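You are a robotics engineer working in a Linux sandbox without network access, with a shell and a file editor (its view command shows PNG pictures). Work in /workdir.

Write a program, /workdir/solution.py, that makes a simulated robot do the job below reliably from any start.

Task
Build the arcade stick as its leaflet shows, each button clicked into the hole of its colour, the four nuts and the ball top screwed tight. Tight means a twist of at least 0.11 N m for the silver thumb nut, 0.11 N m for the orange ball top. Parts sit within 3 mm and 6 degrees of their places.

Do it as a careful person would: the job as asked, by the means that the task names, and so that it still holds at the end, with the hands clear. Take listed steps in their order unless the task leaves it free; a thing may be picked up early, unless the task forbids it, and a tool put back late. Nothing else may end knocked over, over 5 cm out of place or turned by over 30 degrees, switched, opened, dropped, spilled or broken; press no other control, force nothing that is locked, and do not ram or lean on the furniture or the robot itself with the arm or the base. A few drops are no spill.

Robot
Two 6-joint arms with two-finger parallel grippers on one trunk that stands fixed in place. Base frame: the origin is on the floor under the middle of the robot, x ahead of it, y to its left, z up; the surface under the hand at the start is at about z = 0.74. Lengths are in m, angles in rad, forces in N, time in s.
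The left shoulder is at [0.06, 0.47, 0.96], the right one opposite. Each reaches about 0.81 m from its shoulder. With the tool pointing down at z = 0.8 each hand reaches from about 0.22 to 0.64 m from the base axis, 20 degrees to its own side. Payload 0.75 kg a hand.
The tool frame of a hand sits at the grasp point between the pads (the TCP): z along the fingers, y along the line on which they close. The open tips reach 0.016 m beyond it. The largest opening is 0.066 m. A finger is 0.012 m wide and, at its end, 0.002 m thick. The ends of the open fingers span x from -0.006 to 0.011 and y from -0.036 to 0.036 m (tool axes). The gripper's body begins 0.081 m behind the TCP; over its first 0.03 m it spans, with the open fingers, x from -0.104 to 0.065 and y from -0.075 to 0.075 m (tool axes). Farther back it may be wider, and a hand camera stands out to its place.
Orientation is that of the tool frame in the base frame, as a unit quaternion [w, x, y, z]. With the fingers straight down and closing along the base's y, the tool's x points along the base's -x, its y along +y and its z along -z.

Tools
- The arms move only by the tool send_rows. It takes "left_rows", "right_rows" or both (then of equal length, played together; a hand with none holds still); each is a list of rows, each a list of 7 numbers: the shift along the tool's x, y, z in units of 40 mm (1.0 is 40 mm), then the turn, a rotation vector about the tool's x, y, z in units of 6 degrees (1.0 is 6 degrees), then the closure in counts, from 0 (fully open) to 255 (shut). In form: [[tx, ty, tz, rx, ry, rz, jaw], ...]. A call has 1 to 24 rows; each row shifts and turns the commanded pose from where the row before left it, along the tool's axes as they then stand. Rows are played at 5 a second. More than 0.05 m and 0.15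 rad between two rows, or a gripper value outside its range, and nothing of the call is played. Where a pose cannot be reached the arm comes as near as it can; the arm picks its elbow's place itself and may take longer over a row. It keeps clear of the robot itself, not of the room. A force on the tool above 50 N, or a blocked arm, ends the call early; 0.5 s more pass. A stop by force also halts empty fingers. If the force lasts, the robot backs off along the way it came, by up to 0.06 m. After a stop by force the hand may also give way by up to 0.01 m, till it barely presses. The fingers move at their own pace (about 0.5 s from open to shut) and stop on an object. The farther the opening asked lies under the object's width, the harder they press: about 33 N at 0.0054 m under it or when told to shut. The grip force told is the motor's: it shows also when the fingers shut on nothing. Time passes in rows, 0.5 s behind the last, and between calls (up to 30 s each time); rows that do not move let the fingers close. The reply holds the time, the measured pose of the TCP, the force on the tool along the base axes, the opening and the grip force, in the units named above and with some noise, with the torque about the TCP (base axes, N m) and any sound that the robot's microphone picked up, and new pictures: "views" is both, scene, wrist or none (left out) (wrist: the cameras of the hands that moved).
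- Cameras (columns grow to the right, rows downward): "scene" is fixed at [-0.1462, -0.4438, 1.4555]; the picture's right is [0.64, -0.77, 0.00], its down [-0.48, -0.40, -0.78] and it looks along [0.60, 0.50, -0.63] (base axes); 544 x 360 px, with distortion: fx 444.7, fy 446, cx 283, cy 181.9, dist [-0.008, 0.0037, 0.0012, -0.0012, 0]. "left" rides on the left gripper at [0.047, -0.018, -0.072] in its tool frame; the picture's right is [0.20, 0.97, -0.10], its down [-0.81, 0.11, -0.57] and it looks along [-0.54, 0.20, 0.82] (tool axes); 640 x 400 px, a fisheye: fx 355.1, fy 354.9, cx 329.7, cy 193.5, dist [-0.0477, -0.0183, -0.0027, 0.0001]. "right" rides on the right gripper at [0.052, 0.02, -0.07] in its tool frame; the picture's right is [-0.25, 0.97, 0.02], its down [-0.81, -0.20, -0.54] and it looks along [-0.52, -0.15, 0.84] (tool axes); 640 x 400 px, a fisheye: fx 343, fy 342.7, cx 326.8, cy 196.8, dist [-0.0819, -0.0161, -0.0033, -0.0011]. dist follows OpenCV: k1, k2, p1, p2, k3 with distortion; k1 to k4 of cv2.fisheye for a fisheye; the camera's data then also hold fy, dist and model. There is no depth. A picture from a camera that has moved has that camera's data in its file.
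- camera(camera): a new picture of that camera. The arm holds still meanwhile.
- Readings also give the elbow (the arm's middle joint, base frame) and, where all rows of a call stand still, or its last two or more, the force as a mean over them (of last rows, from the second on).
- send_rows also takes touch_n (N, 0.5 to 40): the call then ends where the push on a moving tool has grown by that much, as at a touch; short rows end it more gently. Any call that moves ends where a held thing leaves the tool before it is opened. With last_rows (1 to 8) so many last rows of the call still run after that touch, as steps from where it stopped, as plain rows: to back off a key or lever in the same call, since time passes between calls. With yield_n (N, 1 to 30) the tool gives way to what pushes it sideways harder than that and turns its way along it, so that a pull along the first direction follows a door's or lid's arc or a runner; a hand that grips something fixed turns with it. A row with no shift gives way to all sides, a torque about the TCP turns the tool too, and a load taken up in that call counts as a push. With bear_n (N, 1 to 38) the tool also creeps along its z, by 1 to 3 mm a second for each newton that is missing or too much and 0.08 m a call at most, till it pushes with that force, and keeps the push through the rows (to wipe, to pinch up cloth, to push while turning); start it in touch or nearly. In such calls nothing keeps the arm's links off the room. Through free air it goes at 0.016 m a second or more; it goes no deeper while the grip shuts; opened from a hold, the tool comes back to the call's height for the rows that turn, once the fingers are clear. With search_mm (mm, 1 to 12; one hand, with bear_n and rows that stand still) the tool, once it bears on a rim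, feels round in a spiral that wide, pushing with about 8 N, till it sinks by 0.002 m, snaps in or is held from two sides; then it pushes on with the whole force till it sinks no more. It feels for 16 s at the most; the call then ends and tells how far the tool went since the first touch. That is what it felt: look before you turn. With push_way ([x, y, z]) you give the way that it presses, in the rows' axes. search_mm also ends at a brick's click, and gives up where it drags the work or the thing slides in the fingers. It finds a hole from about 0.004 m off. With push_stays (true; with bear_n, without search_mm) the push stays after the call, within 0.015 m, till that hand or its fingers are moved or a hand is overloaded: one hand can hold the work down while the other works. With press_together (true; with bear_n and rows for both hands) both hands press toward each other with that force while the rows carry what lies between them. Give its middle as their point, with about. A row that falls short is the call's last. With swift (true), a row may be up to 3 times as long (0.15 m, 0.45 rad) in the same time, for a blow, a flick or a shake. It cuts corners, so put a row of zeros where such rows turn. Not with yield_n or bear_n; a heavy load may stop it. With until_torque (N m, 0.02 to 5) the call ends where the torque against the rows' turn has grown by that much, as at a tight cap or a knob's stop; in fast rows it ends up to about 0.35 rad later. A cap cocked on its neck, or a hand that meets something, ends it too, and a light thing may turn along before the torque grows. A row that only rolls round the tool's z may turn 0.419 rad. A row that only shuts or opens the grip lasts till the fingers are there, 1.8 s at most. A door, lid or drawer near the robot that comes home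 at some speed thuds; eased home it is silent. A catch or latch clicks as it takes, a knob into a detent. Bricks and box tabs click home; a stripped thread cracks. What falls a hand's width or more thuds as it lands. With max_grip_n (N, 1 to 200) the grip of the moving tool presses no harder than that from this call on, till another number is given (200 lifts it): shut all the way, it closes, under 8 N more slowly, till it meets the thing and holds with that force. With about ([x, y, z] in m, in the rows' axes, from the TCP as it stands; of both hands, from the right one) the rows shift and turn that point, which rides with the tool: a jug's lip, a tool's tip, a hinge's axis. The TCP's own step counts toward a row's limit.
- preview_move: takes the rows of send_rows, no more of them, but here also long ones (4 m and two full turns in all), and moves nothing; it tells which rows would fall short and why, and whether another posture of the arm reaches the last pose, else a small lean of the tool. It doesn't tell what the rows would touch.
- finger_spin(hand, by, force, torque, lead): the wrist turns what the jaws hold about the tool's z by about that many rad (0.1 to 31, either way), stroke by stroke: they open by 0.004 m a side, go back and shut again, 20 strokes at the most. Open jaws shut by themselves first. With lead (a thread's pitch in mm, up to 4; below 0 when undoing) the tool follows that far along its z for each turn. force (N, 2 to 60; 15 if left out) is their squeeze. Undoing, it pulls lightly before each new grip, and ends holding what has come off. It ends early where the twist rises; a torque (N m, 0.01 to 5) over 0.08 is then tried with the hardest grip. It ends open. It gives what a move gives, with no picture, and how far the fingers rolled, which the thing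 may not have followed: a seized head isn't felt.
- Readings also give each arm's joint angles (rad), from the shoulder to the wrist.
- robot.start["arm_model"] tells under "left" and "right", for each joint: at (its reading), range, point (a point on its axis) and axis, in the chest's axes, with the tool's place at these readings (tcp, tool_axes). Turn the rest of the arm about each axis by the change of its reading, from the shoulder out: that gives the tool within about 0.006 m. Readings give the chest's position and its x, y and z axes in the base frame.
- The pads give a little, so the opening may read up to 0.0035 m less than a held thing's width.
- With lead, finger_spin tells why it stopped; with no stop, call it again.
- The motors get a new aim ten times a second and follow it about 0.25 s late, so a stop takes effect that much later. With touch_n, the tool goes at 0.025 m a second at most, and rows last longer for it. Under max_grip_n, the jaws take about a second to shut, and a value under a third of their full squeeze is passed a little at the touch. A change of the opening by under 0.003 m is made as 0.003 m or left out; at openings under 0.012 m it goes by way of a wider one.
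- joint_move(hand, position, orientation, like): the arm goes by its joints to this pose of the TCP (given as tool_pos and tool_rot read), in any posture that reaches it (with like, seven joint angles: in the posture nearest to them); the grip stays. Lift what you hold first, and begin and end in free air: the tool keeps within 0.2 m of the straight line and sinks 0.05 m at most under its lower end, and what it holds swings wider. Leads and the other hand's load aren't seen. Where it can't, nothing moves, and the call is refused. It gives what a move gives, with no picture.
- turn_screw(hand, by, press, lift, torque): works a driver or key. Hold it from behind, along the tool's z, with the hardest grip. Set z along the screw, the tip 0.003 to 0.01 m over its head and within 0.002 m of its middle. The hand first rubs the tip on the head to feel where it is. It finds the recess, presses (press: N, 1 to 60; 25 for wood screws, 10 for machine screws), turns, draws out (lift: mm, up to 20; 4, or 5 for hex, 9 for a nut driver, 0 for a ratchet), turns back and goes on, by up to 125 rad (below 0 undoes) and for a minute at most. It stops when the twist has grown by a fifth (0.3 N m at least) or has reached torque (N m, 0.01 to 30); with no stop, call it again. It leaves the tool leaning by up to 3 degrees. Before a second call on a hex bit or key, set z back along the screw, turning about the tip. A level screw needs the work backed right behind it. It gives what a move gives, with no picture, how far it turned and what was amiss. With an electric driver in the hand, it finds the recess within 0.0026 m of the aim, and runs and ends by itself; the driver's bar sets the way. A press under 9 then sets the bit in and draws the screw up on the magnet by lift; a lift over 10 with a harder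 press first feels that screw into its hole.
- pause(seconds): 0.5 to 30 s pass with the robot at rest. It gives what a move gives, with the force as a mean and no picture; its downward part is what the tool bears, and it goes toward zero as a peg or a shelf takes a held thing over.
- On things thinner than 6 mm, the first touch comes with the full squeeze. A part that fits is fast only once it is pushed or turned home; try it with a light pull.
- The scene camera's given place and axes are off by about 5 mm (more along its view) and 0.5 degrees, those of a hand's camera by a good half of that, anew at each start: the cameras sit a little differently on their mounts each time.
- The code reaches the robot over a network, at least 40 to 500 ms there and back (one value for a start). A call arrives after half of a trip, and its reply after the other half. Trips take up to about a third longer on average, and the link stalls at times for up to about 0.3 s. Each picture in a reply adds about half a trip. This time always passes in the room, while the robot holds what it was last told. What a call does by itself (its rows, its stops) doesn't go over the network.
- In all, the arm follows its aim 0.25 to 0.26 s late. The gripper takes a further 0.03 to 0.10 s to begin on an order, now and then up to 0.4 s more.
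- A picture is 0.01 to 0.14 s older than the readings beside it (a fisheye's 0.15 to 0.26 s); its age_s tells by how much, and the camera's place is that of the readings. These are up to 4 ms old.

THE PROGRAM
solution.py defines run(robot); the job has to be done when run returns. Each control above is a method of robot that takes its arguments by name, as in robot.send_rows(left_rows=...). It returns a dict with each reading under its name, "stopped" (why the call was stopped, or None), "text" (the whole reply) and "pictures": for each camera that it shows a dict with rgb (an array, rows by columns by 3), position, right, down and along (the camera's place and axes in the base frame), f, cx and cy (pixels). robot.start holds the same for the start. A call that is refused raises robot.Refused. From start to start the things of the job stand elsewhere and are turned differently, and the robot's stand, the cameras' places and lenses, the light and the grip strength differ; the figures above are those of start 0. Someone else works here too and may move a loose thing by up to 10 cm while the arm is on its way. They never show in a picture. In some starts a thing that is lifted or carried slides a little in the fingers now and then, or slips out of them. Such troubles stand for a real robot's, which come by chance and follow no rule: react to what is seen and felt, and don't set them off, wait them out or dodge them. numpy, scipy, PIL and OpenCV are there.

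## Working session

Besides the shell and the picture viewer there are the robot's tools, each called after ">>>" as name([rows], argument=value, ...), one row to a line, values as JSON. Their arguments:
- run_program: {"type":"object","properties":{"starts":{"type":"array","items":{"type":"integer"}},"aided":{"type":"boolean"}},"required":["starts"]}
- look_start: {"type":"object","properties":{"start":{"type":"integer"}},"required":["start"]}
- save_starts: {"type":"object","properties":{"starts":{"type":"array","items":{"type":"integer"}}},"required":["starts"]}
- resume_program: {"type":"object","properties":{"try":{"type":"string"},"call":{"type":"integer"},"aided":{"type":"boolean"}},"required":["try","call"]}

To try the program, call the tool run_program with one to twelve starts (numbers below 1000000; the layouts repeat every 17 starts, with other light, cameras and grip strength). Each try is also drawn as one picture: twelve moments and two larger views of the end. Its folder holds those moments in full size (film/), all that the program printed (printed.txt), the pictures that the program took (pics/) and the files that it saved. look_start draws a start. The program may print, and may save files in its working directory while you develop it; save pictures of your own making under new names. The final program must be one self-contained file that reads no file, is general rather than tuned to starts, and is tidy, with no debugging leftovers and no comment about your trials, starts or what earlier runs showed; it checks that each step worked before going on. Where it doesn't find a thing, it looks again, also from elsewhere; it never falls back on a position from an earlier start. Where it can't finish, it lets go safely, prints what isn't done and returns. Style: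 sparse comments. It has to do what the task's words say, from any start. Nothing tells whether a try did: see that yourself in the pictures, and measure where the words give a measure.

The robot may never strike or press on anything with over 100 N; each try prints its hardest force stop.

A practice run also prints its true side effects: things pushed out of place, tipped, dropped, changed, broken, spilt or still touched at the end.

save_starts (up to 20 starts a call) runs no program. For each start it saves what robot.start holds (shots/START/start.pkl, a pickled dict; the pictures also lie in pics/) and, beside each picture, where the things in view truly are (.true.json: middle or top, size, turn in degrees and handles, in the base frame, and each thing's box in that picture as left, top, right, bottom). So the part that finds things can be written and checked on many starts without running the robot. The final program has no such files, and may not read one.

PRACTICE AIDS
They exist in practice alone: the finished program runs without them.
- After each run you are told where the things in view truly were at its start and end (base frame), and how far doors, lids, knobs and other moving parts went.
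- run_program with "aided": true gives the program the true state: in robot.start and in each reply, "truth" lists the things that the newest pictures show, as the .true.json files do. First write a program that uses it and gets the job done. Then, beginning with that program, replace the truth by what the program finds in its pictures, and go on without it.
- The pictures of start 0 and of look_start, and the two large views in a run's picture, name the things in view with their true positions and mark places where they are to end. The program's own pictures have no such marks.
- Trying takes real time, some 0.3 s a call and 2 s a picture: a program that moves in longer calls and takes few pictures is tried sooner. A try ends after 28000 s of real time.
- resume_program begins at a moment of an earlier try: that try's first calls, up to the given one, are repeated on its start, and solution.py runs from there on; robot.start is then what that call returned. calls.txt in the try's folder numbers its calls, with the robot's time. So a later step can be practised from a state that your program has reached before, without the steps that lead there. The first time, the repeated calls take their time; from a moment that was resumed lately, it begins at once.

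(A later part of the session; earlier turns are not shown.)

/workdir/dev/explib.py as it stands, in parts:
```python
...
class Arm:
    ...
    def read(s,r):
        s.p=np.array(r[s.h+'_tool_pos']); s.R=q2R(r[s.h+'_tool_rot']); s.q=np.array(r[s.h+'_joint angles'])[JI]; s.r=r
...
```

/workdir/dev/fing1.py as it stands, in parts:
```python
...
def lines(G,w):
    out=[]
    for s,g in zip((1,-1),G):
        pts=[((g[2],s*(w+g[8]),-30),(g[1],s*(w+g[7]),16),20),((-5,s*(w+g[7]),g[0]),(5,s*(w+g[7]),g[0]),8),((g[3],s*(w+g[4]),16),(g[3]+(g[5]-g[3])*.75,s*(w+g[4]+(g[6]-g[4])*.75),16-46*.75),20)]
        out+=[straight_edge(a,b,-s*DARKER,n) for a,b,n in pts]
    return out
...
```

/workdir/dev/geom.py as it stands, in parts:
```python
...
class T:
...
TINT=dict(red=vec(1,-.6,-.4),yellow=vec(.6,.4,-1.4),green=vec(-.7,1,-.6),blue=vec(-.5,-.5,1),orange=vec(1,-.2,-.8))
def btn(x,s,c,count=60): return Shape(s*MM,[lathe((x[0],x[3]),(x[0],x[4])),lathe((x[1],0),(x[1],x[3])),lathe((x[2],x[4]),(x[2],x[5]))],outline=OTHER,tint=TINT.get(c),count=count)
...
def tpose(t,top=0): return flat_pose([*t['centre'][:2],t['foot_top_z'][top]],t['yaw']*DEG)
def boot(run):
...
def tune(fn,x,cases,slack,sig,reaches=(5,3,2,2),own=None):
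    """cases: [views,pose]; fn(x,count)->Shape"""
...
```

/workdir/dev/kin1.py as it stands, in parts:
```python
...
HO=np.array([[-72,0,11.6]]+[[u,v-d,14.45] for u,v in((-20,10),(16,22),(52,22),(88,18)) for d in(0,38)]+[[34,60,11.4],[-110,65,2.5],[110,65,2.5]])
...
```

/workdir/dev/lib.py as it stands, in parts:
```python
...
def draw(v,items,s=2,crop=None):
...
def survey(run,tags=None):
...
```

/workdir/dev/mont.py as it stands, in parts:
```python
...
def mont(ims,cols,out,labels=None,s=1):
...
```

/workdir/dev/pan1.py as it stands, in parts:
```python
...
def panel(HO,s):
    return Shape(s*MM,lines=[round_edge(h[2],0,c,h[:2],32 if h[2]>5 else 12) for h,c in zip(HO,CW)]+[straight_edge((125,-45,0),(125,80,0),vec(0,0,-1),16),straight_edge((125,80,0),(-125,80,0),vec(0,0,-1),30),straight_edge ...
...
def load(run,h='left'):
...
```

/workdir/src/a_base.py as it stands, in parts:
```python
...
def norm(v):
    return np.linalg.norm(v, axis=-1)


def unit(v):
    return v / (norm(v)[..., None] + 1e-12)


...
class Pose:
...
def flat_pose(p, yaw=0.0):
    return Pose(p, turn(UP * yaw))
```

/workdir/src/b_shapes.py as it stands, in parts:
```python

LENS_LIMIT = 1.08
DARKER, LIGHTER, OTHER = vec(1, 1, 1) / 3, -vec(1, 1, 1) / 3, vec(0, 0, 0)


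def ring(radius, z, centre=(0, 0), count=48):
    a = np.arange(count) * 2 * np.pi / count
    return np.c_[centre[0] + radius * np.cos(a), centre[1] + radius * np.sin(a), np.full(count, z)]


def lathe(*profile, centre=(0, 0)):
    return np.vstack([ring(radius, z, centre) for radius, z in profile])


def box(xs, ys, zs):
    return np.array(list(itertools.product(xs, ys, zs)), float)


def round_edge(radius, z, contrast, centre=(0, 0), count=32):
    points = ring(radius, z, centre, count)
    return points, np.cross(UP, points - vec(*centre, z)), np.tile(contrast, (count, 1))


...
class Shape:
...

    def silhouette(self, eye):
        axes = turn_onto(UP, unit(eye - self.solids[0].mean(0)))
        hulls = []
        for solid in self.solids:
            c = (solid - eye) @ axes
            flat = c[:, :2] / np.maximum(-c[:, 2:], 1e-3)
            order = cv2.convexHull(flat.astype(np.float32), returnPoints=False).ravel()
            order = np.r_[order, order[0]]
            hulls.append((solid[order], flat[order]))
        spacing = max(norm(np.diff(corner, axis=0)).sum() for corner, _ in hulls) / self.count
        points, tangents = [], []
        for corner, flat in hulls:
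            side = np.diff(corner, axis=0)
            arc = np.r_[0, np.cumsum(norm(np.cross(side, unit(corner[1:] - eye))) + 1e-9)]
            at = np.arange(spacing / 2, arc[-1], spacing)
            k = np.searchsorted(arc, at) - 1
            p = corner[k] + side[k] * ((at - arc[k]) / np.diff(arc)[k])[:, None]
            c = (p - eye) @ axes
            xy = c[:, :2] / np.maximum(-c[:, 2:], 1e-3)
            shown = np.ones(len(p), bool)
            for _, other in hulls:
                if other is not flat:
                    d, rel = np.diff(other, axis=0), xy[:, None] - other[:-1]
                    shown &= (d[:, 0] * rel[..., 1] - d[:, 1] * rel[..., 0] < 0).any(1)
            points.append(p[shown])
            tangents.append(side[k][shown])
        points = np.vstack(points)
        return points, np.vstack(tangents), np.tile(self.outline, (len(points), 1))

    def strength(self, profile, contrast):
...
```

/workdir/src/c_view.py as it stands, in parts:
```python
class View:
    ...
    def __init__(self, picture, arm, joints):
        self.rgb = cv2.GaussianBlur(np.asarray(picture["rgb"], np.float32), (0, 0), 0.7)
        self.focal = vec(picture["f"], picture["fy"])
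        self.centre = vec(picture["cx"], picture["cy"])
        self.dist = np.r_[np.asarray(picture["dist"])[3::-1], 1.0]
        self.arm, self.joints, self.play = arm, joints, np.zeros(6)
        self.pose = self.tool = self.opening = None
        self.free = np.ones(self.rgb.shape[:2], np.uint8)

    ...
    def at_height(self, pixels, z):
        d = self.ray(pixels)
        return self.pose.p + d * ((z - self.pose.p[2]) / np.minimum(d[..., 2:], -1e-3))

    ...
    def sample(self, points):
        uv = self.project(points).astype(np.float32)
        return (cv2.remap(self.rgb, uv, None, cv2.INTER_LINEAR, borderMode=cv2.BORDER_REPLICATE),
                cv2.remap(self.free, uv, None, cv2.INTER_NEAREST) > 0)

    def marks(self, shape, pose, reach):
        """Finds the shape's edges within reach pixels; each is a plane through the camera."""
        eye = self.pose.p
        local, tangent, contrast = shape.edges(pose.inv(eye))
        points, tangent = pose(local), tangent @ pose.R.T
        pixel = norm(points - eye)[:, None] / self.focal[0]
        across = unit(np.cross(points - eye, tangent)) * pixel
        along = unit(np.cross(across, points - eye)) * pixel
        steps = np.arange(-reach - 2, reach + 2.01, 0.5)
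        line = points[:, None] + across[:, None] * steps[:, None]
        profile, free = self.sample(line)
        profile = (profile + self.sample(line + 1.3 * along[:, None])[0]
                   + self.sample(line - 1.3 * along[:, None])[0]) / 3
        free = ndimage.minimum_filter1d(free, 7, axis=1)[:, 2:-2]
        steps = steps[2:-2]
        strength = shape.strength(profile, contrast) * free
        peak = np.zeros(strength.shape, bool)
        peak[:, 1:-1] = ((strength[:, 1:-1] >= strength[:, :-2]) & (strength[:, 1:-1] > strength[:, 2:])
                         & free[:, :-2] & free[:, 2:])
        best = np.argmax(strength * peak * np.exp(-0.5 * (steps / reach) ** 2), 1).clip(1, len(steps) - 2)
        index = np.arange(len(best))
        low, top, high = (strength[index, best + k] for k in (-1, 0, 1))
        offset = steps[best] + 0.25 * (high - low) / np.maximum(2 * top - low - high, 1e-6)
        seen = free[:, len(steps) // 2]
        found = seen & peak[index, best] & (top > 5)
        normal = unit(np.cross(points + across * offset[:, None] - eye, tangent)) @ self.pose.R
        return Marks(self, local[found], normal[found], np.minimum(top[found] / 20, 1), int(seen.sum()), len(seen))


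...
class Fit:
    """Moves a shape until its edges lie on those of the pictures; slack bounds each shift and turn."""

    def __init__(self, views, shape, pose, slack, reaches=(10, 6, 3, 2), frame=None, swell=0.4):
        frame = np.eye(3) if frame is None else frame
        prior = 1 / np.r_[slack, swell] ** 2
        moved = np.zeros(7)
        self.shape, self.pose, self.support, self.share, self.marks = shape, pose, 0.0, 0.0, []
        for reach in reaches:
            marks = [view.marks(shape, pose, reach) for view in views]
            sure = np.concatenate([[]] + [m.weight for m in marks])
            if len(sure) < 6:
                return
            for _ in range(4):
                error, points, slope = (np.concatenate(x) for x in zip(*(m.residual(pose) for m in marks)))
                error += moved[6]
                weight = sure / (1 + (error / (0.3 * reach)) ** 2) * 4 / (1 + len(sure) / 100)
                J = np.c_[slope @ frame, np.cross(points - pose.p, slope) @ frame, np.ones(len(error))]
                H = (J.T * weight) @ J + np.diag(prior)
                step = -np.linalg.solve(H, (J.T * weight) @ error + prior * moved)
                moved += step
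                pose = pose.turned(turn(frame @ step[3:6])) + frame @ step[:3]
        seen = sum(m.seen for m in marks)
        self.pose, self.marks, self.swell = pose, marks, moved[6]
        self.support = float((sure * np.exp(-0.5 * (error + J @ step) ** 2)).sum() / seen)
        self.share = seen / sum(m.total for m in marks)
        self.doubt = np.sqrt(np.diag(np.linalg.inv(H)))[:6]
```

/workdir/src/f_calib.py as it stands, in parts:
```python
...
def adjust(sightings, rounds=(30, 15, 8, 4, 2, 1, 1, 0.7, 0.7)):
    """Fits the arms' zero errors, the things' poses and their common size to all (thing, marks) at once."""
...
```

View /workdir/v/a.png

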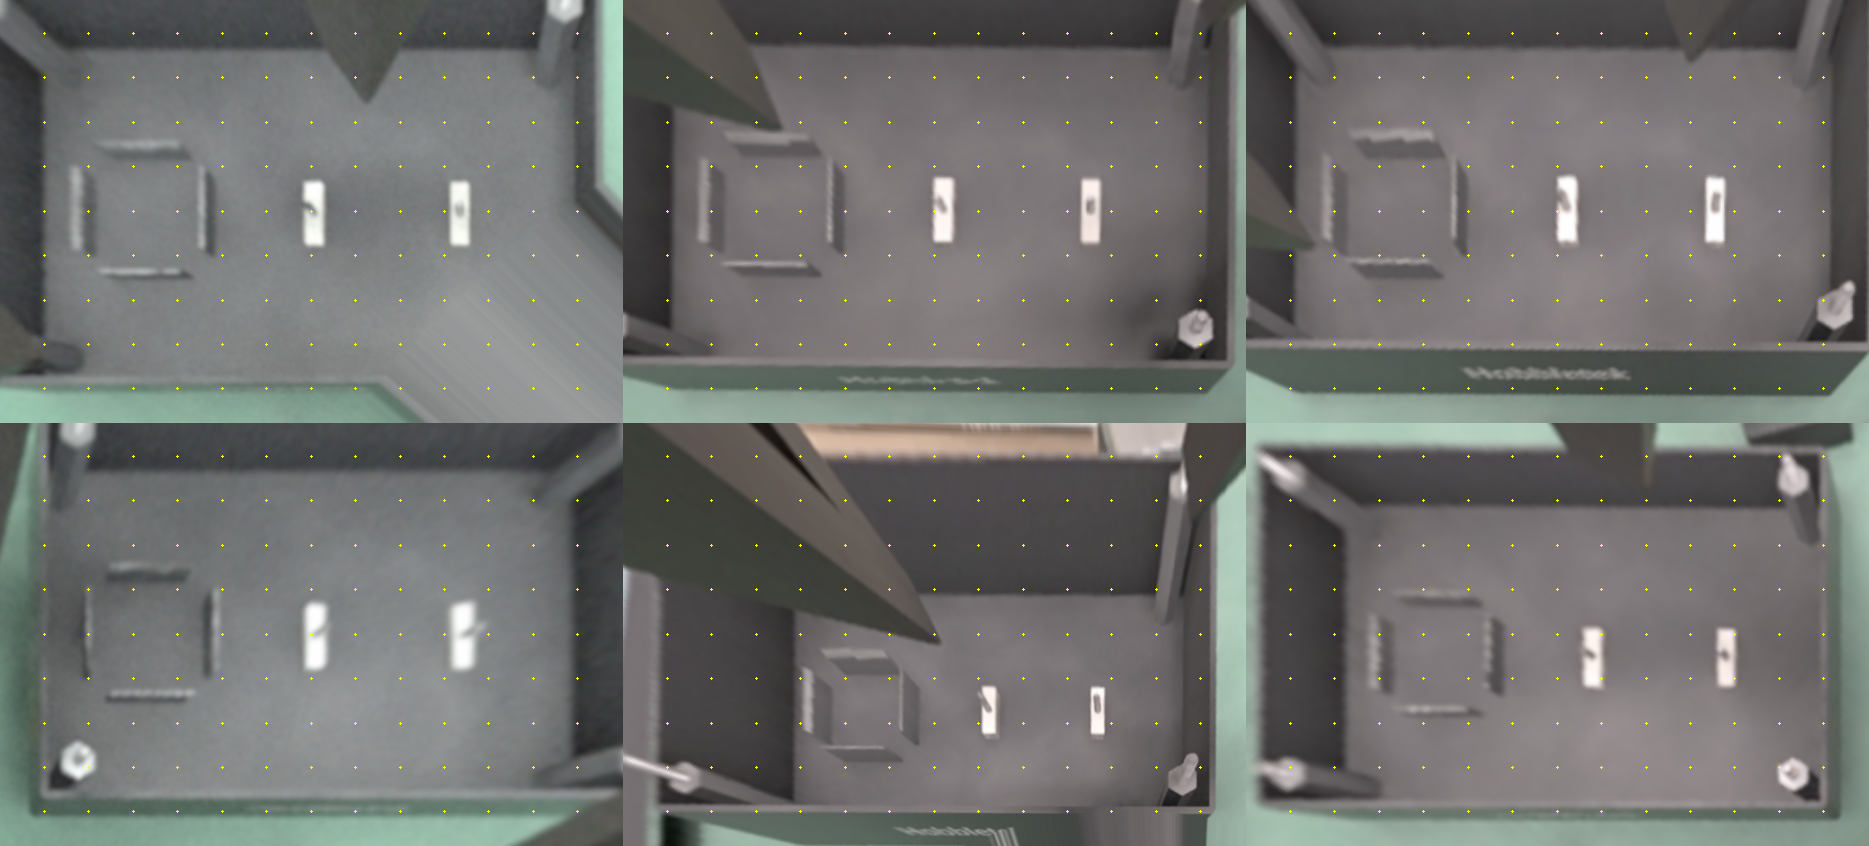

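```bash
cd /workdir/dev; python3 - <<'E'
s=open('../src/b_shapes.py').read()
a=s.index('def round_edge'); b=s.index('    def silhouette')
s=s[:a]+'''def edge_rows(points, tangent, contrast, facing):
    """One row per edge point: place, direction, the colour change to its right, and the face that shows it."""
    return np.stack(np.broadcast_arrays(points, tangent, contrast, facing), 1)


def round_edge(radius, z, contrast, centre=(0, 0), count=32, facing=UP):
    points = ring(radius, z, centre, count)
    return edge_rows(points, np.cross(facing, points - vec(*centre, z)), contrast, facing)


def straight_edge(a, b, contrast, count, facing=0 * UP):
    a, b = vec(*a), vec(*b)
    share = (np.arange(count) + 1) / (count + 1)
    return edge_rows(a + share[:, None] * (b - a), b - a, contrast, facing)


def sides(xs, ys, z):
    corners = np.array([(xs[0], ys[0], z), (xs[1], ys[0], z), (xs[1], ys[1], z), (xs[0], ys[1], z)], float)
    return zip(corners, np.roll(corners, -1, 0))


def square_edges(xs, ys, z, contrast, pitch):
    return np.vstack([straight_edge(a, b, contrast, int(norm(b - a) / pitch)) for a, b in sides(xs, ys, z)])


def wall_edges(xs, ys, zs, pitch, outward=1):
    """The lower and upper edges of a box's upright faces, which are darker than what lies flat."""
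    rows = []
    for a, b in sides(xs, ys, zs[0]):
        a, b = (a, b)[::outward]
        facing, rise, count = unit(np.cross(b - a, UP)), UP * (zs[1] - zs[0]), int(norm(b - a) / pitch)
        rows += [straight_edge(a, b, DARKER, count, facing), straight_edge(b + rise, a + rise, DARKER, count, facing)]
    return np.vstack(rows)


class Shape:
    """The edges by which a thing is seen: its lines and the outline of its convex solids."""

    def __init__(self, size, solids=(), lines=(), outline=None, count=60, tint=None, well=None):
        self.solids = [s * size for s in solids]
        self.lines = np.vstack([np.zeros((0, 4, 3)), *lines]) * vec(size, 1, 1, 1)[:, None]
        self.outline, self.count, self.tint = outline, count, tint
        self.well = None if well is None else vec(*well) * size

    def edges(self, eye):
        points, facing = self.lines[:, 0], self.lines[:, 3]
        sight = unit(eye - points)
        shown = (sight * facing).sum(1) >= 0.2 * norm(facing)
        if self.well is not None:
            at_rim = points + sight * (self.well[2] - points[:, 2:]) / np.maximum(sight[:, 2:], 0.01)
            shown &= (abs(at_rim) < self.well - 2 * MM)[:, :2].all(1) | (abs(points) > self.well - 0.1 * MM).any(1)
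        rows = self.lines[shown]
        if self.outline is not None:
            rows = np.vstack([rows, self.silhouette(eye)])
        return rows[:, 0], rows[:, 1], rows[:, 2]

'''+s[b:]
s=s.replace('''        points = np.vstack(points)
        return points, np.vstack(tangents), np.tile(self.outline, (len(points), 1))''','''        return edge_rows(np.vstack(points), np.vstack(tangents), self.outline, 0 * UP)''')
open('../src/b_shapes.py','w').write(s)
E
cat > t.py <<'E'
from geom import *
S,A,V,TH,s=pickle.load(open('g5.pkl','rb'))
for v in V: v.rgb=v.rgb.astype(np.float32)
P=flat_pose((.5225,.078,.7475),-93.4*DEG)
def case(x,n):
    X,Y,H,t,fl,u0,u1,bx,by,bz,su,si,so,sl,sz=x; k=60/n
    L=[wall_edges((-X,X),(-Y,Y),(0,H),14*k),wall_edges((t-X,X-t),(t-Y,Y-t),(fl,H),14*k,-1)]+[square_edges((u-bx,u+bx),(-by,by),bz,LIGHTER,2.3*k) for u in(u0,u1)]
    for a,b in((si,so),(-so,-si)): L+=[wall_edges((su+a,su+b),(-sl,sl),(fl,sz),4.2*k),wall_edges((su-sl,su+sl),(a,b),(fl,sz),4.2*k)]
    return Shape(s*MM,[box((-X,X),(-Y,Y),(0,H))],L,outline=DARKER,count=n,well=(X,Y,H))
x=[125,80,55,3,3,2,68,4,14,9,-72,27,29.5,18,13]
vs=[v for v in V if Fit([v],case(x,60),P,[.001]*6,(4,)).share>.3]; c=[[vs,P]]
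x=tune(case,x,c,[.01,.01,.002,1e-4,1e-4,.1],3,(6,4,3,2,2)); P=c[0][1]; print(len(vs),P.p/MM,P.yaw/DEG)
pickle.dump((P.p,P.R),open('case5.pkl','wb'))
ex=np.vstack([lathe((2.5,x[2]),(2.5,x[2]+15),centre=(a,b))[::6] for a in(-110,110) for b in(-65,65)]+[lathe((1.5,x[9]),(1.5,x[9]+8),centre=(a,0))[::12] for a in x[5:7]])*MM*s
ims=[]
for pt in((110,-65,62),(110,65,62),(68,0,12),(-72,0,10)):
    X=P(vec(*pt)*MM*s); c=sorted([(norm(v.pose.p-X)/(1.2-unit(v.pose.p-X)[2])**.4,i) for i,v in enumerate(V) if v.sample(X[None,None])[1].all() and (pt[2]>50 or unit(v.pose.p-X)[2]>.65)])
    for _,i in c[:2]: k=2 if pt[0]<0 else 5; ims.append(draw(V[i],[(case(x,60),P),(ex,P)],k,(X,200/k)))
mont(ims,4,'../v/a.png')
E
time python3 t.py
```

```text
x [124.86  80.01  52.24   3.15   4.3    2.9   69.45   4.5   14.42   8.11 -72.23  25.96  29.02  18.    13.7 ] 
sd [0.06 0.05 0.1  0.09 0.11 0.06 0.06 0.03 0.05 0.09 0.06 0.08 0.07 1.5  0.12] res 0.65
43 [520.83  79.01 748.01] -93.42272029246475
real	0m21.836s
user	0m22.372s
sys	0m0.208s
```

View /workdir/v/a.png

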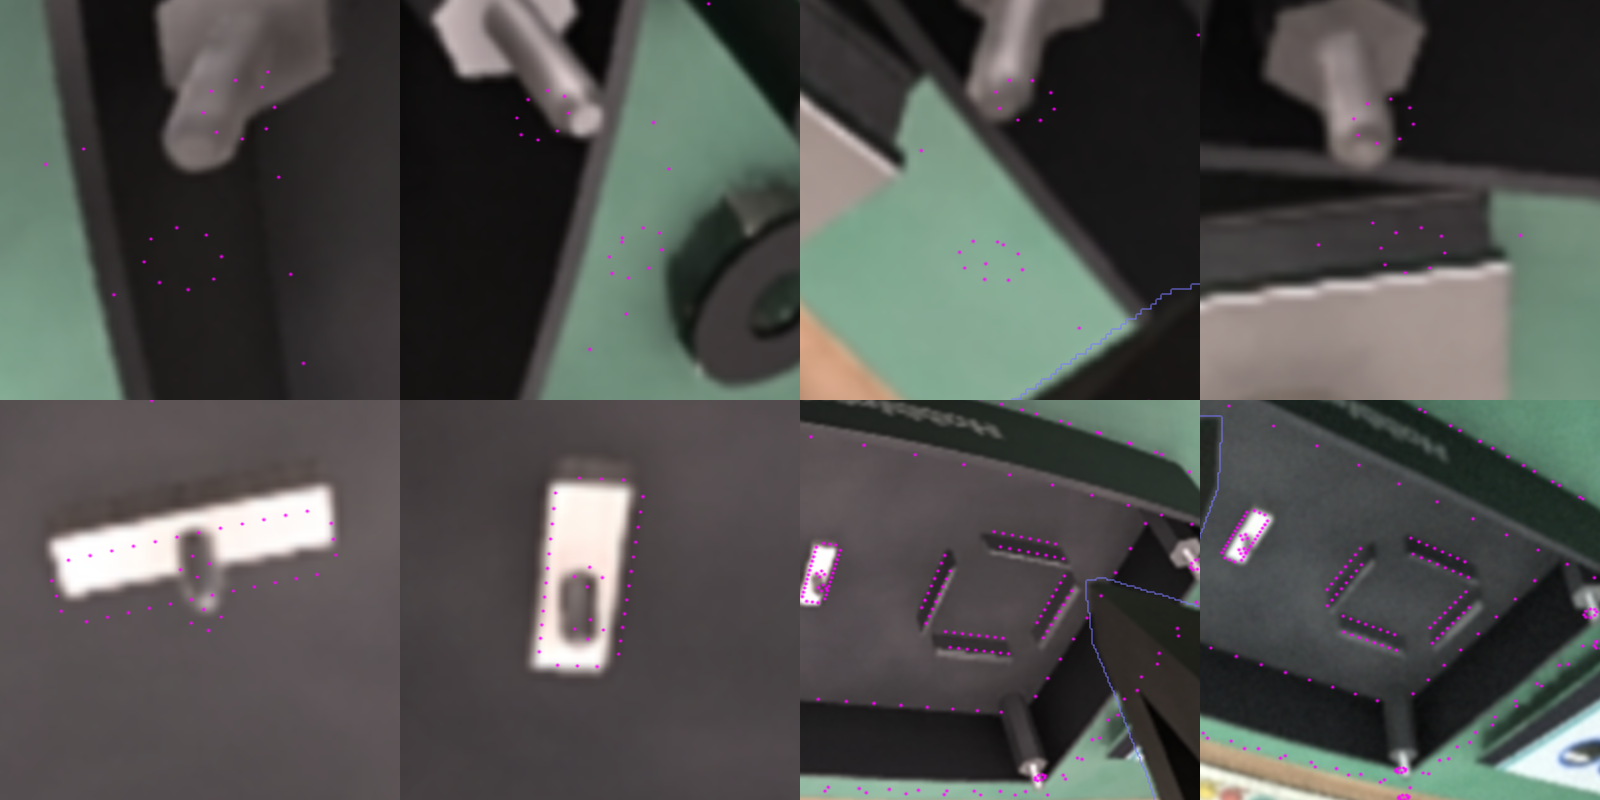

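```bash
cd /workdir/dev; python3 - <<'E'
s=open('t.py').read()
s=s.replace("x=[125,80,55,3,3,2,68,4,14,9,-72,27,29.5,18,13]","""x=[125,80,40,3,3,3,69,4,14,8,-72,26.5,29.5,18,13]
BX=[16.5,14,12.4,21,23.5,28]
for it in range(2):
    C=T('case',P); sg=[]
    for v in V:
        for t,sh in [(C,case(x,60)),(TH[0],panel(HO,s))]+[(t,btn(BX,s,t.name)) for t in TH[1:]]:
            f=Fit([v],sh,t.pose,[.005]*3+[.02]*3,(10,6,3,2))
            if f.support>(.5 if t is C else .7) and f.share>(.25 if t is C or t is TH[0] else .9): sg.append((t,f.marks[0]))
    s*=adjust(sg); P=C.pose; print(s,[a.offsets/DEG for a in A.values()],np.std([v.play for v in V],0)/DEG); print(np.array([(t.pose.p-t.true.p)/MM for t in TH]).T)
    if it==0: x=tune(case,x,[[[m.view for t,m in sg if t is C],P]],[.01,.01,.002,1e-4,1e-4,.1],3,(4,2))
pickle.dump((S,A,V,TH,s),open('g6.pkl','wb'))
""").replace("(6,4,3,2,2)","(3,2)")
open('t.py','w').write(s)
E
time python3 t.py
```

```text
0.9905793025015066 [array([-0.27,  0.01,  0.05,  0.38,  1.25, -1.12]), array([ 0.15, -0.06, -0.05, -0.48,  1.09,  1.9 ])] [0.07 0.08 0.07 0.1  0.08 0.08]
[[-3.82 -3.67 -2.65 -2.53 -3.49 -3.17 -3.42 -2.9 ]
 [-0.96 -1.02 -0.25 -1.31 -1.   -0.39 -1.09 -0.58]
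 [-0.59  0.17  0.41  0.16  0.62  0.24 -0.01  0.39]]
x [124.49  79.51  42.24   1.51   2.58   3.04  69.02   4.29  14.3    7.98 -71.99  27.04  28.02  18.    12.17] 
sd [0.05 0.03 0.05 0.05 0.07 0.04 0.04 0.02 0.03 0.06 0.04 0.05 0.04 1.5  0.08] res 0.29
0.9923977302498721 [array([-0.32,  0.11, -0.06,  0.46,  1.26, -1.2 ]), array([ 0.2 , -0.03, -0.09, -0.43,  1.12,  1.93])] [0.07 0.08 0.06 0.11 0.08 0.09]
[[-3.37 -3.31 -2.33 -2.39 -3.24 -2.86 -3.18 -2.56]
 [-0.31 -0.96  0.   -0.68 -0.92 -0.15 -0.78 -0.36]
 [-0.54 -0.6  -0.05  0.04 -0.12 -0.12 -0.56 -0.2 ]]
x [124.37  79.41  42.31   1.07   2.23   3.03  68.96   4.31  14.31   7.91 -71.94  27.3   27.73  18.    11.75] 
sd [0.05 0.03 0.05 0.04 0.06 0.04 0.04 0.02 0.03 0.06 0.04 0.05 0.04 1.5  0.07] res 0.26
43 [519.68  78.04 749.27] -93.57857359907746
real	0m25.626s
user	0m29.320s
sys	0m0.512s
```

View /workdir/v/a.png

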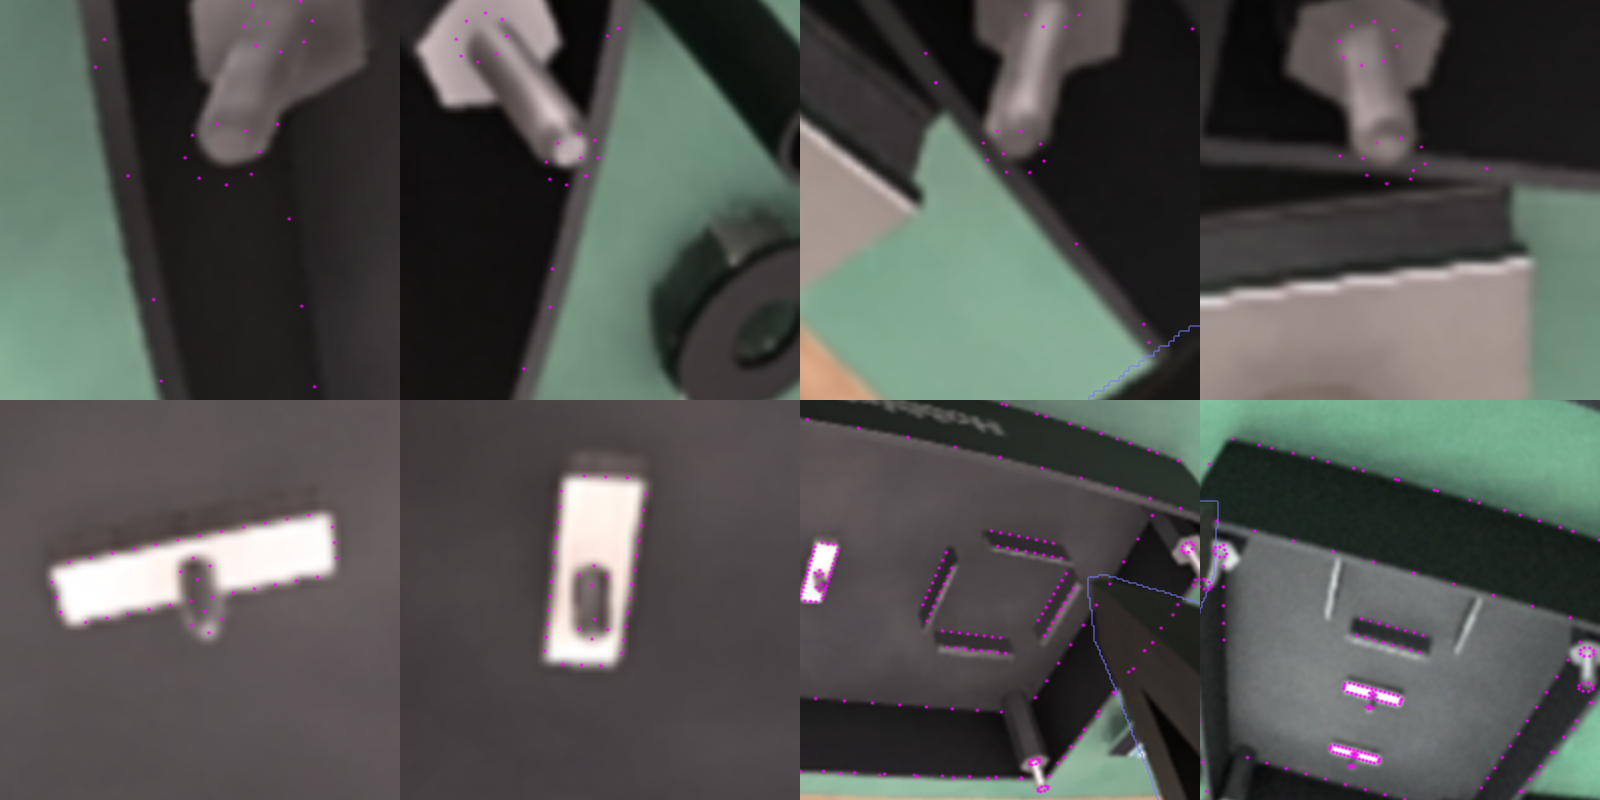

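```bash
cd /workdir/dev; cat > t.py <<'E'
from geom import *
import io,contextlib
def case(x,s):
    X,Y,H,t,fl,u0,u1,bx,by,bz=x
    L=[wall_edges((-X,X),(-Y,Y),(0,H),14)]+[square_edges((u-bx,u+bx),(-by,by),bz,LIGHTER,2.3) for u in(u0,u1)]
    return Shape(s*MM,[box((-X,X),(-Y,Y),(0,H))],L,outline=DARKER,well=(X,Y,H))
H2=HO.copy(); H2[1:9,2]=15;H2[[0,9],2]=12; H2=H2[:10]
for r in('*102','*103','*104','*107','*110','*113'):
    with contextlib.redirect_stdout(io.StringIO()): S,A,V,TH,s=boot(r)
    out=[]
    for g in(1,1.5,2.2):
        sw=[]
        for v in V:
            if v.arm.side=='right': continue
            p=[l for l in pickle.load(open(glob.glob(f'/workdir/runs/{r}/log.pkl')[0],'rb'))[1] if l['h']=='left' and l['r']['pictures'] and l['r']['left_width']>.06][[u for u in V if u.arm.side=='left'].index(v)]['r']['pictures']['left']
            w=copy.copy(v); w.rgb=cv2.GaussianBlur(((p['rgb']/255)**g*255).astype(np.float32),(0,0),.7)
            sh=Shape(s*MM,lines=[round_edge(18,0,c,h[:2]) for h,c in zip(H2[1:9],[UP,UP,UP,UP,EX,EX,EX,EX])])
            f=Fit([w],sh,TH[0].pose,[.003]*3+[.02]*3,(3,2,2),swell=2)
            sh=Shape(s*MM,lines=[round_edge(15,0,EX,h[:2]) for h in H2[1:5]])
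            f2=Fit([w],sh,f.pose,[.0003]*3+[.002]*3,(2,2),swell=2)
            d=norm(v.pose.p-TH[0].pose.p)/v.focal[0]/MM
            if f.share>.6 and f.support>.6: sw.append((f.swell,f2.swell,d))
        out.append(np.median(sw,0))
    print(r,*out)
E
time python3 t.py
```

```text
*102 [-0.61 -0.75  0.9 ] [-0.39 -0.43  0.9 ] [-0.19 -0.03  0.9 ]
*103 [-0.54 -0.55  1.02] [-0.43 -0.37  1.02] [-0.27 -0.16  1.02]
*104 [-0.58 -0.6   0.98] [-0.4  -0.35  0.98] [-0.23 -0.09  0.98]
*107 [-0.7  -0.8   0.93] [-0.44 -0.46  0.94] [-0.26 -0.07  0.94]
*110 [-0.3  -0.55  0.92] [-0.19 -0.37  0.92] [-0.06 -0.13  0.92]
*113 [-0.55 -0.6   0.97] [-0.37 -0.34  0.97] [-0.23 -0.03  0.97]
real	0m14.988s
user	0m14.396s
sys	0m0.783s
```

```bash
cd /workdir/dev; python3 - <<'E'
s=open('../src/c_view.py').read()
s=s.replace('''        self.rgb = cv2.GaussianBlur(np.asarray(picture["rgb"], np.float32), (0, 0), 0.7)''','''        self.rgb = cv2.GaussianBlur(np.asarray(picture["rgb"], np.float32) ** GAMMA, (0, 0), 0.7) ** (1 / GAMMA)''')
s=s.replace('''        low, top, high = (strength[index, best + k] for k in (-1, 0, 1))
        offset = steps[best] + 0.25 * (high - low) / np.maximum(2 * top - low - high, 1e-6)
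        seen = free[:, len(steps) // 2]
        found = seen & peak[index, best] & (top > 5)
''','''        height = (strength * peak)[index, best]
        # The lens blurs light, not pixel values, so the edge's exact place is taken from linear brightness.
        way = np.where(contrast.any(1)[:, None], contrast, profile[index, best + 4] - profile[index, best])
        light = (profile ** GAMMA * way[:, None]).sum(-1)
        rise = light[:, 4:] - light[:, :-4]
        best = np.argmax(rise * (abs(np.arange(len(steps)) - best[:, None]) <= 2), 1).clip(1, len(steps) - 2)
        low, top, high = (rise[index, best + k] for k in (-1, 0, 1))
        offset = steps[best] + 0.25 * np.clip((high - low) / np.maximum(2 * top - low - high, 1e-6), -1, 1)
        seen = free[:, len(steps) // 2]
        found = seen & (height > 5)
''').replace("np.minimum(top[found] / 20, 1), int(seen.sum()), len(seen))","np.minimum(height[found] / 20, 1), seen.sum(), len(seen))")
open('../src/c_view.py','w').write(s)
s=open('../src/b_shapes.py').read()
s=s.replace("LENS_LIMIT = 1.08\n","LENS_LIMIT = 1.08\nGAMMA = 2.2\n")
open('../src/b_shapes.py','w').write(s)
E
cat > t.py <<'E'
from geom import *
S,A,V,TH,s=pickle.load(open('g6.pkl','rb'))
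off=vec(-2.8,-.5,0)*MM
tr=lambda n,k=0:tpose([t for t in S['truth'] if n in t['name']][k])+off
ims=[]
def rect(P,z,half,n=2,side=None,step=10,el=.5):
    k=half/190; g=np.stack(np.meshgrid(np.arange(-190,190)*k,np.arange(190,-190,-1)*k),-1)
    X=P(UP*z*MM); c=sorted([(norm(v.pose.p-X)/(unit(v.pose.p-X)[2] if not side else (1.01-unit(v.pose.p-X)[2]**2)**el),i) for i,v in enumerate(V) if v.sample((X+box((-1,1),(-1,1),(0,))*half*MM*.4)[None])[1].all()])
    for _,i in c[:n]:
        v=V[i]
        if side: a=unit(np.cross(UP,v.pose.p-X)); Y=X+(g[...,:1]*a+g[...,1:]*UP)*MM*s
        else: Y=P(np.dstack([g,0*g[...,0]+z])*MM*s)
        im=((v.sample(Y)[0]/255)**.7*255).astype(np.uint8)
        for u in range(-60,61,step):
            for w in range(-60,61,step): cv2.circle(im,(int(190+u/k),int(190-w/k)),1+(u==w==0),(255,255,0),-1)
        ims.append(im); print(i,P.inv(v.pose.p)/MM,end=';')
rect(tr('board'),1.6,47.5,2); rect(tr('board'),11.6,47.5,1); rect(tr('lever'),30,38,1); rect(tr('lever'),50,47.5,2,1); rect(tr('sleeve'),15,25,1,1,5); rect(tr('washer'),2,25,1,0,5); rect(tr('nut',1),14,19,1,0,5)
v=[v for v in V if v.tag=='ball'][0]; B=Pose(v.at_height([297,125],.748+.018)-UP*.018); print(B.p/MM); rect(B,15,30,1,1,5,2)
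mont(ims,5,'../v/a.png')
E
time python3 t.py
```

```text
1 [-122.59    3.13  108.61];0 [-42.51 122.32  98.12];1 [-122.59    3.13  108.61];2 [   1.39 -158.19  153.43];13 [  45.83 -148.38  136.42];2 [   1.39 -158.19  153.43];11 [-148.2    34.77  118.69];11 [  68.14 -105.86  110.69];8 [-15.57  -4.19 178.89];[ 489.76 -117.67  748.  ]
11 [-247.34  152.35  118.69];
real	0m0.625s
user	0m0.627s
sys	0m0.208s
```

View /workdir/v/a.png

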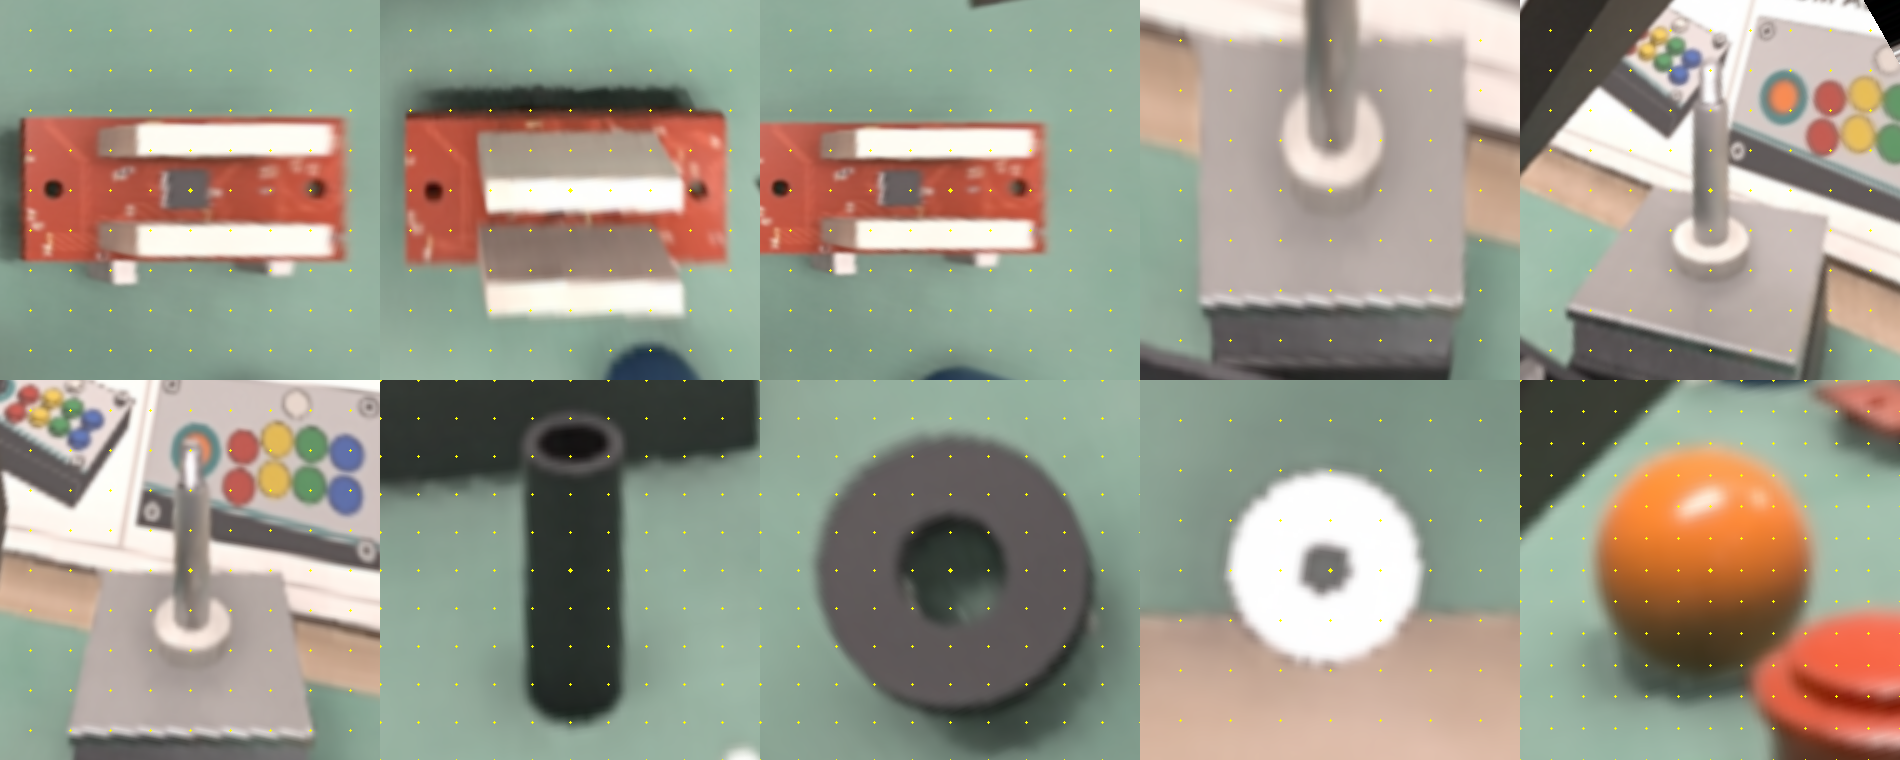

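```bash
cd /workdir/dev; cat > t.py <<'E'
from geom import *
S,A,V0,TH,s=pickle.load(open('g6.pkl','rb')); _,_,V=survey('005*')
for v,w in zip(V0,V): v.rgb=w.rgb
V=V0; P=Pose(*pickle.load(open('case5.pkl','rb')))
HO[1:9,2]=15;HO[[0,9],2]=12;HO[10:,2]=3
def case(x,n):
    X,Y,H,t,fl,u0,u1,bx,by,bz,su,si,so,sz=x; k=60/n; sl=18
    L=[wall_edges((-X,X),(-Y,Y),(0,H),14*k)]+[square_edges((u-bx,u+bx),(-by,by),bz,LIGHTER,2.3*k) for u in(u0,u1)]
    w=wall_edges((t-X,X-t),(t-Y,Y-t),(fl,H),14*k,-1); L.append(w[w[:,0,2]<20])
    for a,b in((si,so),(-so,-si)): L+=[wall_edges((su+a,su+b),(-sl,sl),(fl,sz),4.2*k),wall_edges((su-sl,su+sl),(a,b),(fl,sz),4.2*k)]
    return Shape(s*MM,[box((-X,X),(-Y,Y),(0,H))],L,outline=DARKER,count=n,well=(X,Y,H))
x=[125,80,42,2.5,3,3,69,4,14,8,-72,26.5,28.5,12]; BX=[16.5,14,12.4,21,23.5,28]
C=T('case',P); sg=[]
for v in V:
    for t,sh in [(C,case(x,60)),(TH[0],panel(HO,s))]+[(t,btn(BX,s,t.name)) for t in TH[1:]]:
        f=Fit([v],sh,t.pose,[.005]*3+[.02]*3,(6,3,2))
        if f.support>(.5 if t is C else .7) and f.share>(.25 if t is C or t is TH[0] else .9): sg.append((t,f.marks[0]))
s*=adjust(sg); print(s,C.pose.p/MM,[(t.pose.p-t.true.p)[2]/MM for t in TH])
UPR=[.003]*3+[1e-4]*2+[.05]
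tune(case,x,[[[m.view for t,m in sg if t is C],C.pose]],UPR,3,(2,2))
off=vec(-2.8,-.5,0)*MM; ims=[]
tr=lambda n,k=0:tpose([t for t in S['truth'] if n in t['name']][k])+off
def go(name,fn,x,poses,far=.3,half=30,slack=UPR):
    print(name); cs=[]
    for p in poses:
        fs=[(v,Fit([v],fn(x,60),p,[.002]*3+[.01]*3,(6,3,2))) for v in V if norm(v.pose.p-p.p)<far]; cs.append([[v for v,f in fs if f.support>.45 and f.share>.9],p])
    x=tune(fn,x,cs,slack,2,(3,2,2)); c=cs[0]; print([len(c[0]) for c in cs],(c[1].p-poses[0].p)/MM)
    v=min(c[0],key=lambda v:norm(v.pose.p-c[1].p)/(1.05-unit(v.pose.p-c[1].p)[2])**.5); X=c[1](np.vstack(fn(x,60).solids).mean(0)); h=half*MM/norm(v.pose.p-X)*340
    ims.append(cv2.resize(draw(v,[(fn(x,60),c[1])],min(7,round(130/h)),(X,h)),(270,270)))
go('button',lambda x,n:btn(x,s,None,n),BX,[t.pose for t in TH[1:]],.25)
v=[v for v in V if v.tag=='white'][0]; W=Pose(v.at_height([322,136],.772)-UP*.024)
go('white',lambda x,n:btn(x,s,None,n),[13.5,11,9.5,21,23.5,28],[W])
v=[v for v in V if v.tag=='ball'][0]; B=Pose(v.at_height([297,125],.748+.017)-UP*.017)
go('ball',lambda x,n:Shape(s*MM,[lathe(*[(x[0]*np.sin(a),17-x[0]*np.cos(a)) for a in np.linspace(.1,3.1,24)])],outline=OTHER,count=n,tint=TINT['orange']),[17],[B])
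def board(x,n):
    k=60/n; R=vec(-1,1,0)
    return Shape(s*MM,[box((-x[0],x[0]),(-x[1],x[1]),(0,1.6))],[square_edges((-x[0],x[0]),(-x[1],x[1]),1.6,R,4*k)]+[square_edges((-x[2],x[2]),ys,x[5],LIGHTER,3.4*k) for ys in((x[3],x[4]),(-x[4],-x[3]))]+[round_edge(x[7],1.6,EX,(u,0),n//5) for u in(x[6],-x[6])])
go('board',board,[40,18,22,8,15.5,11.6,33,2.3],[tr('board')],half=45)
def lever(x,n):
    k=60/n
    return Shape(s*MM,[box((-x[0],x[0]),(-x[0],x[0]),(x[1]-1.5,x[1])),box((-x[2],x[2]),(-x[2],x[2]),(0,x[1]-1.5)),lathe((x[3],x[1]),(x[3],x[4])),lathe((x[5],x[4]),(x[5],x[6]))],[round_edge(x[7],x[8],LIGHTER,count=n//3)],outline=OTHER,count=n)
go('lever',lever,[26,28,25,4.3,72,3,83,9,34],[tr('lever')],.4,half=50)
def tube(x,n): return Shape(s*MM,[lathe((x[0],0),(x[0],x[1]))],[round_edge(x[2],x[1],DARKER,count=n//3)],outline=OTHER,count=n)
go('sleeve',tube,[6.5,32,4.7],[tr('sleeve')],half=22); go('washer',tube,[18,2,7.3],[tr('washer')],half=25); go('nut',tube,[9.6,14,2.7],[tr('nut',k) for k in(1,0,2,3)],half=18)
mont(ims,4,'../v/a.png')
E
time python3 t.py
```

```text
0.9903321417905622 [519.69  77.94 750.04] [np.float64(0.02040790640056578), np.float64(-0.19004054421867256), np.float64(-0.14197577861618793), np.float64(-0.10343483657238028), np.float64(0.24210661747881002), np.float64(-0.15719218307541638), np.float64(-0.42282260119086423), np.float64(-0.050843424960977934)]
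x [124.96  79.92  43.04   2.63   3.16   3.01  69.1    4.    14.05   8.2  -72.12  26.6   28.39  12.98] 
sd [0.04 0.03 0.05 0.07 0.08 0.04 0.04 0.02 0.03 0.05 0.04 0.06 0.05 0.08] res 0.19
button
x [16.54 13.9  11.89 20.79 21.71 26.06] 
sd [0.04 0.04 0.25 0.08 0.1  0.2 ] res 0.26
[2, 2, 1, 2, 3, 3, 3] [ 0.76 -0.21 -0.12]
white
x [13.41 10.93  8.76 21.68 22.11 26.39] 
sd [0.04 0.07 0.23 0.25 0.17 0.21] res 0.35
[6] [-0.04 -0.47  0.96]
ball
x [17.15] 
sd [0.04] res 0.3
[5] [ 0.79 -0.28 -0.32]
board
x [40.14 18.15 22.09  8.08 15.02 11.42 33.11  2.49] 
sd [0.08 0.05 0.08 0.05 0.05 0.05 0.08 0.04] res 0.52
[5] [-0.51 -1.02  0.74]
lever
x [25.77 31.91 25.63  4.48 73.09  1.97 84.82  9.2  36.73] 
sd [0.12 0.25 0.08 0.08 0.48 0.25 0.37 0.08 0.23] res 0.53
[4] [-0.31 -0.49  2.54]
sleeve
x [ 6.62 32.19  4.92] 
sd [0.03 0.1  0.04] res 0.35
[7] [-0.11 -0.58  0.37]
washer
x [18.1   2.01  7.5 ] 
sd [0.05 0.13 0.05] res 0.31
[6] [ 0.22 -0.17  0.31]
nut
x [ 9.23 13.77  2.58] 
sd [0.02 0.09 0.02] res 0.41
[6, 2, 9, 11] [-0.01  0.32  0.37]
real	0m16.033s
user	0m16.277s
sys	0m0.376s
```

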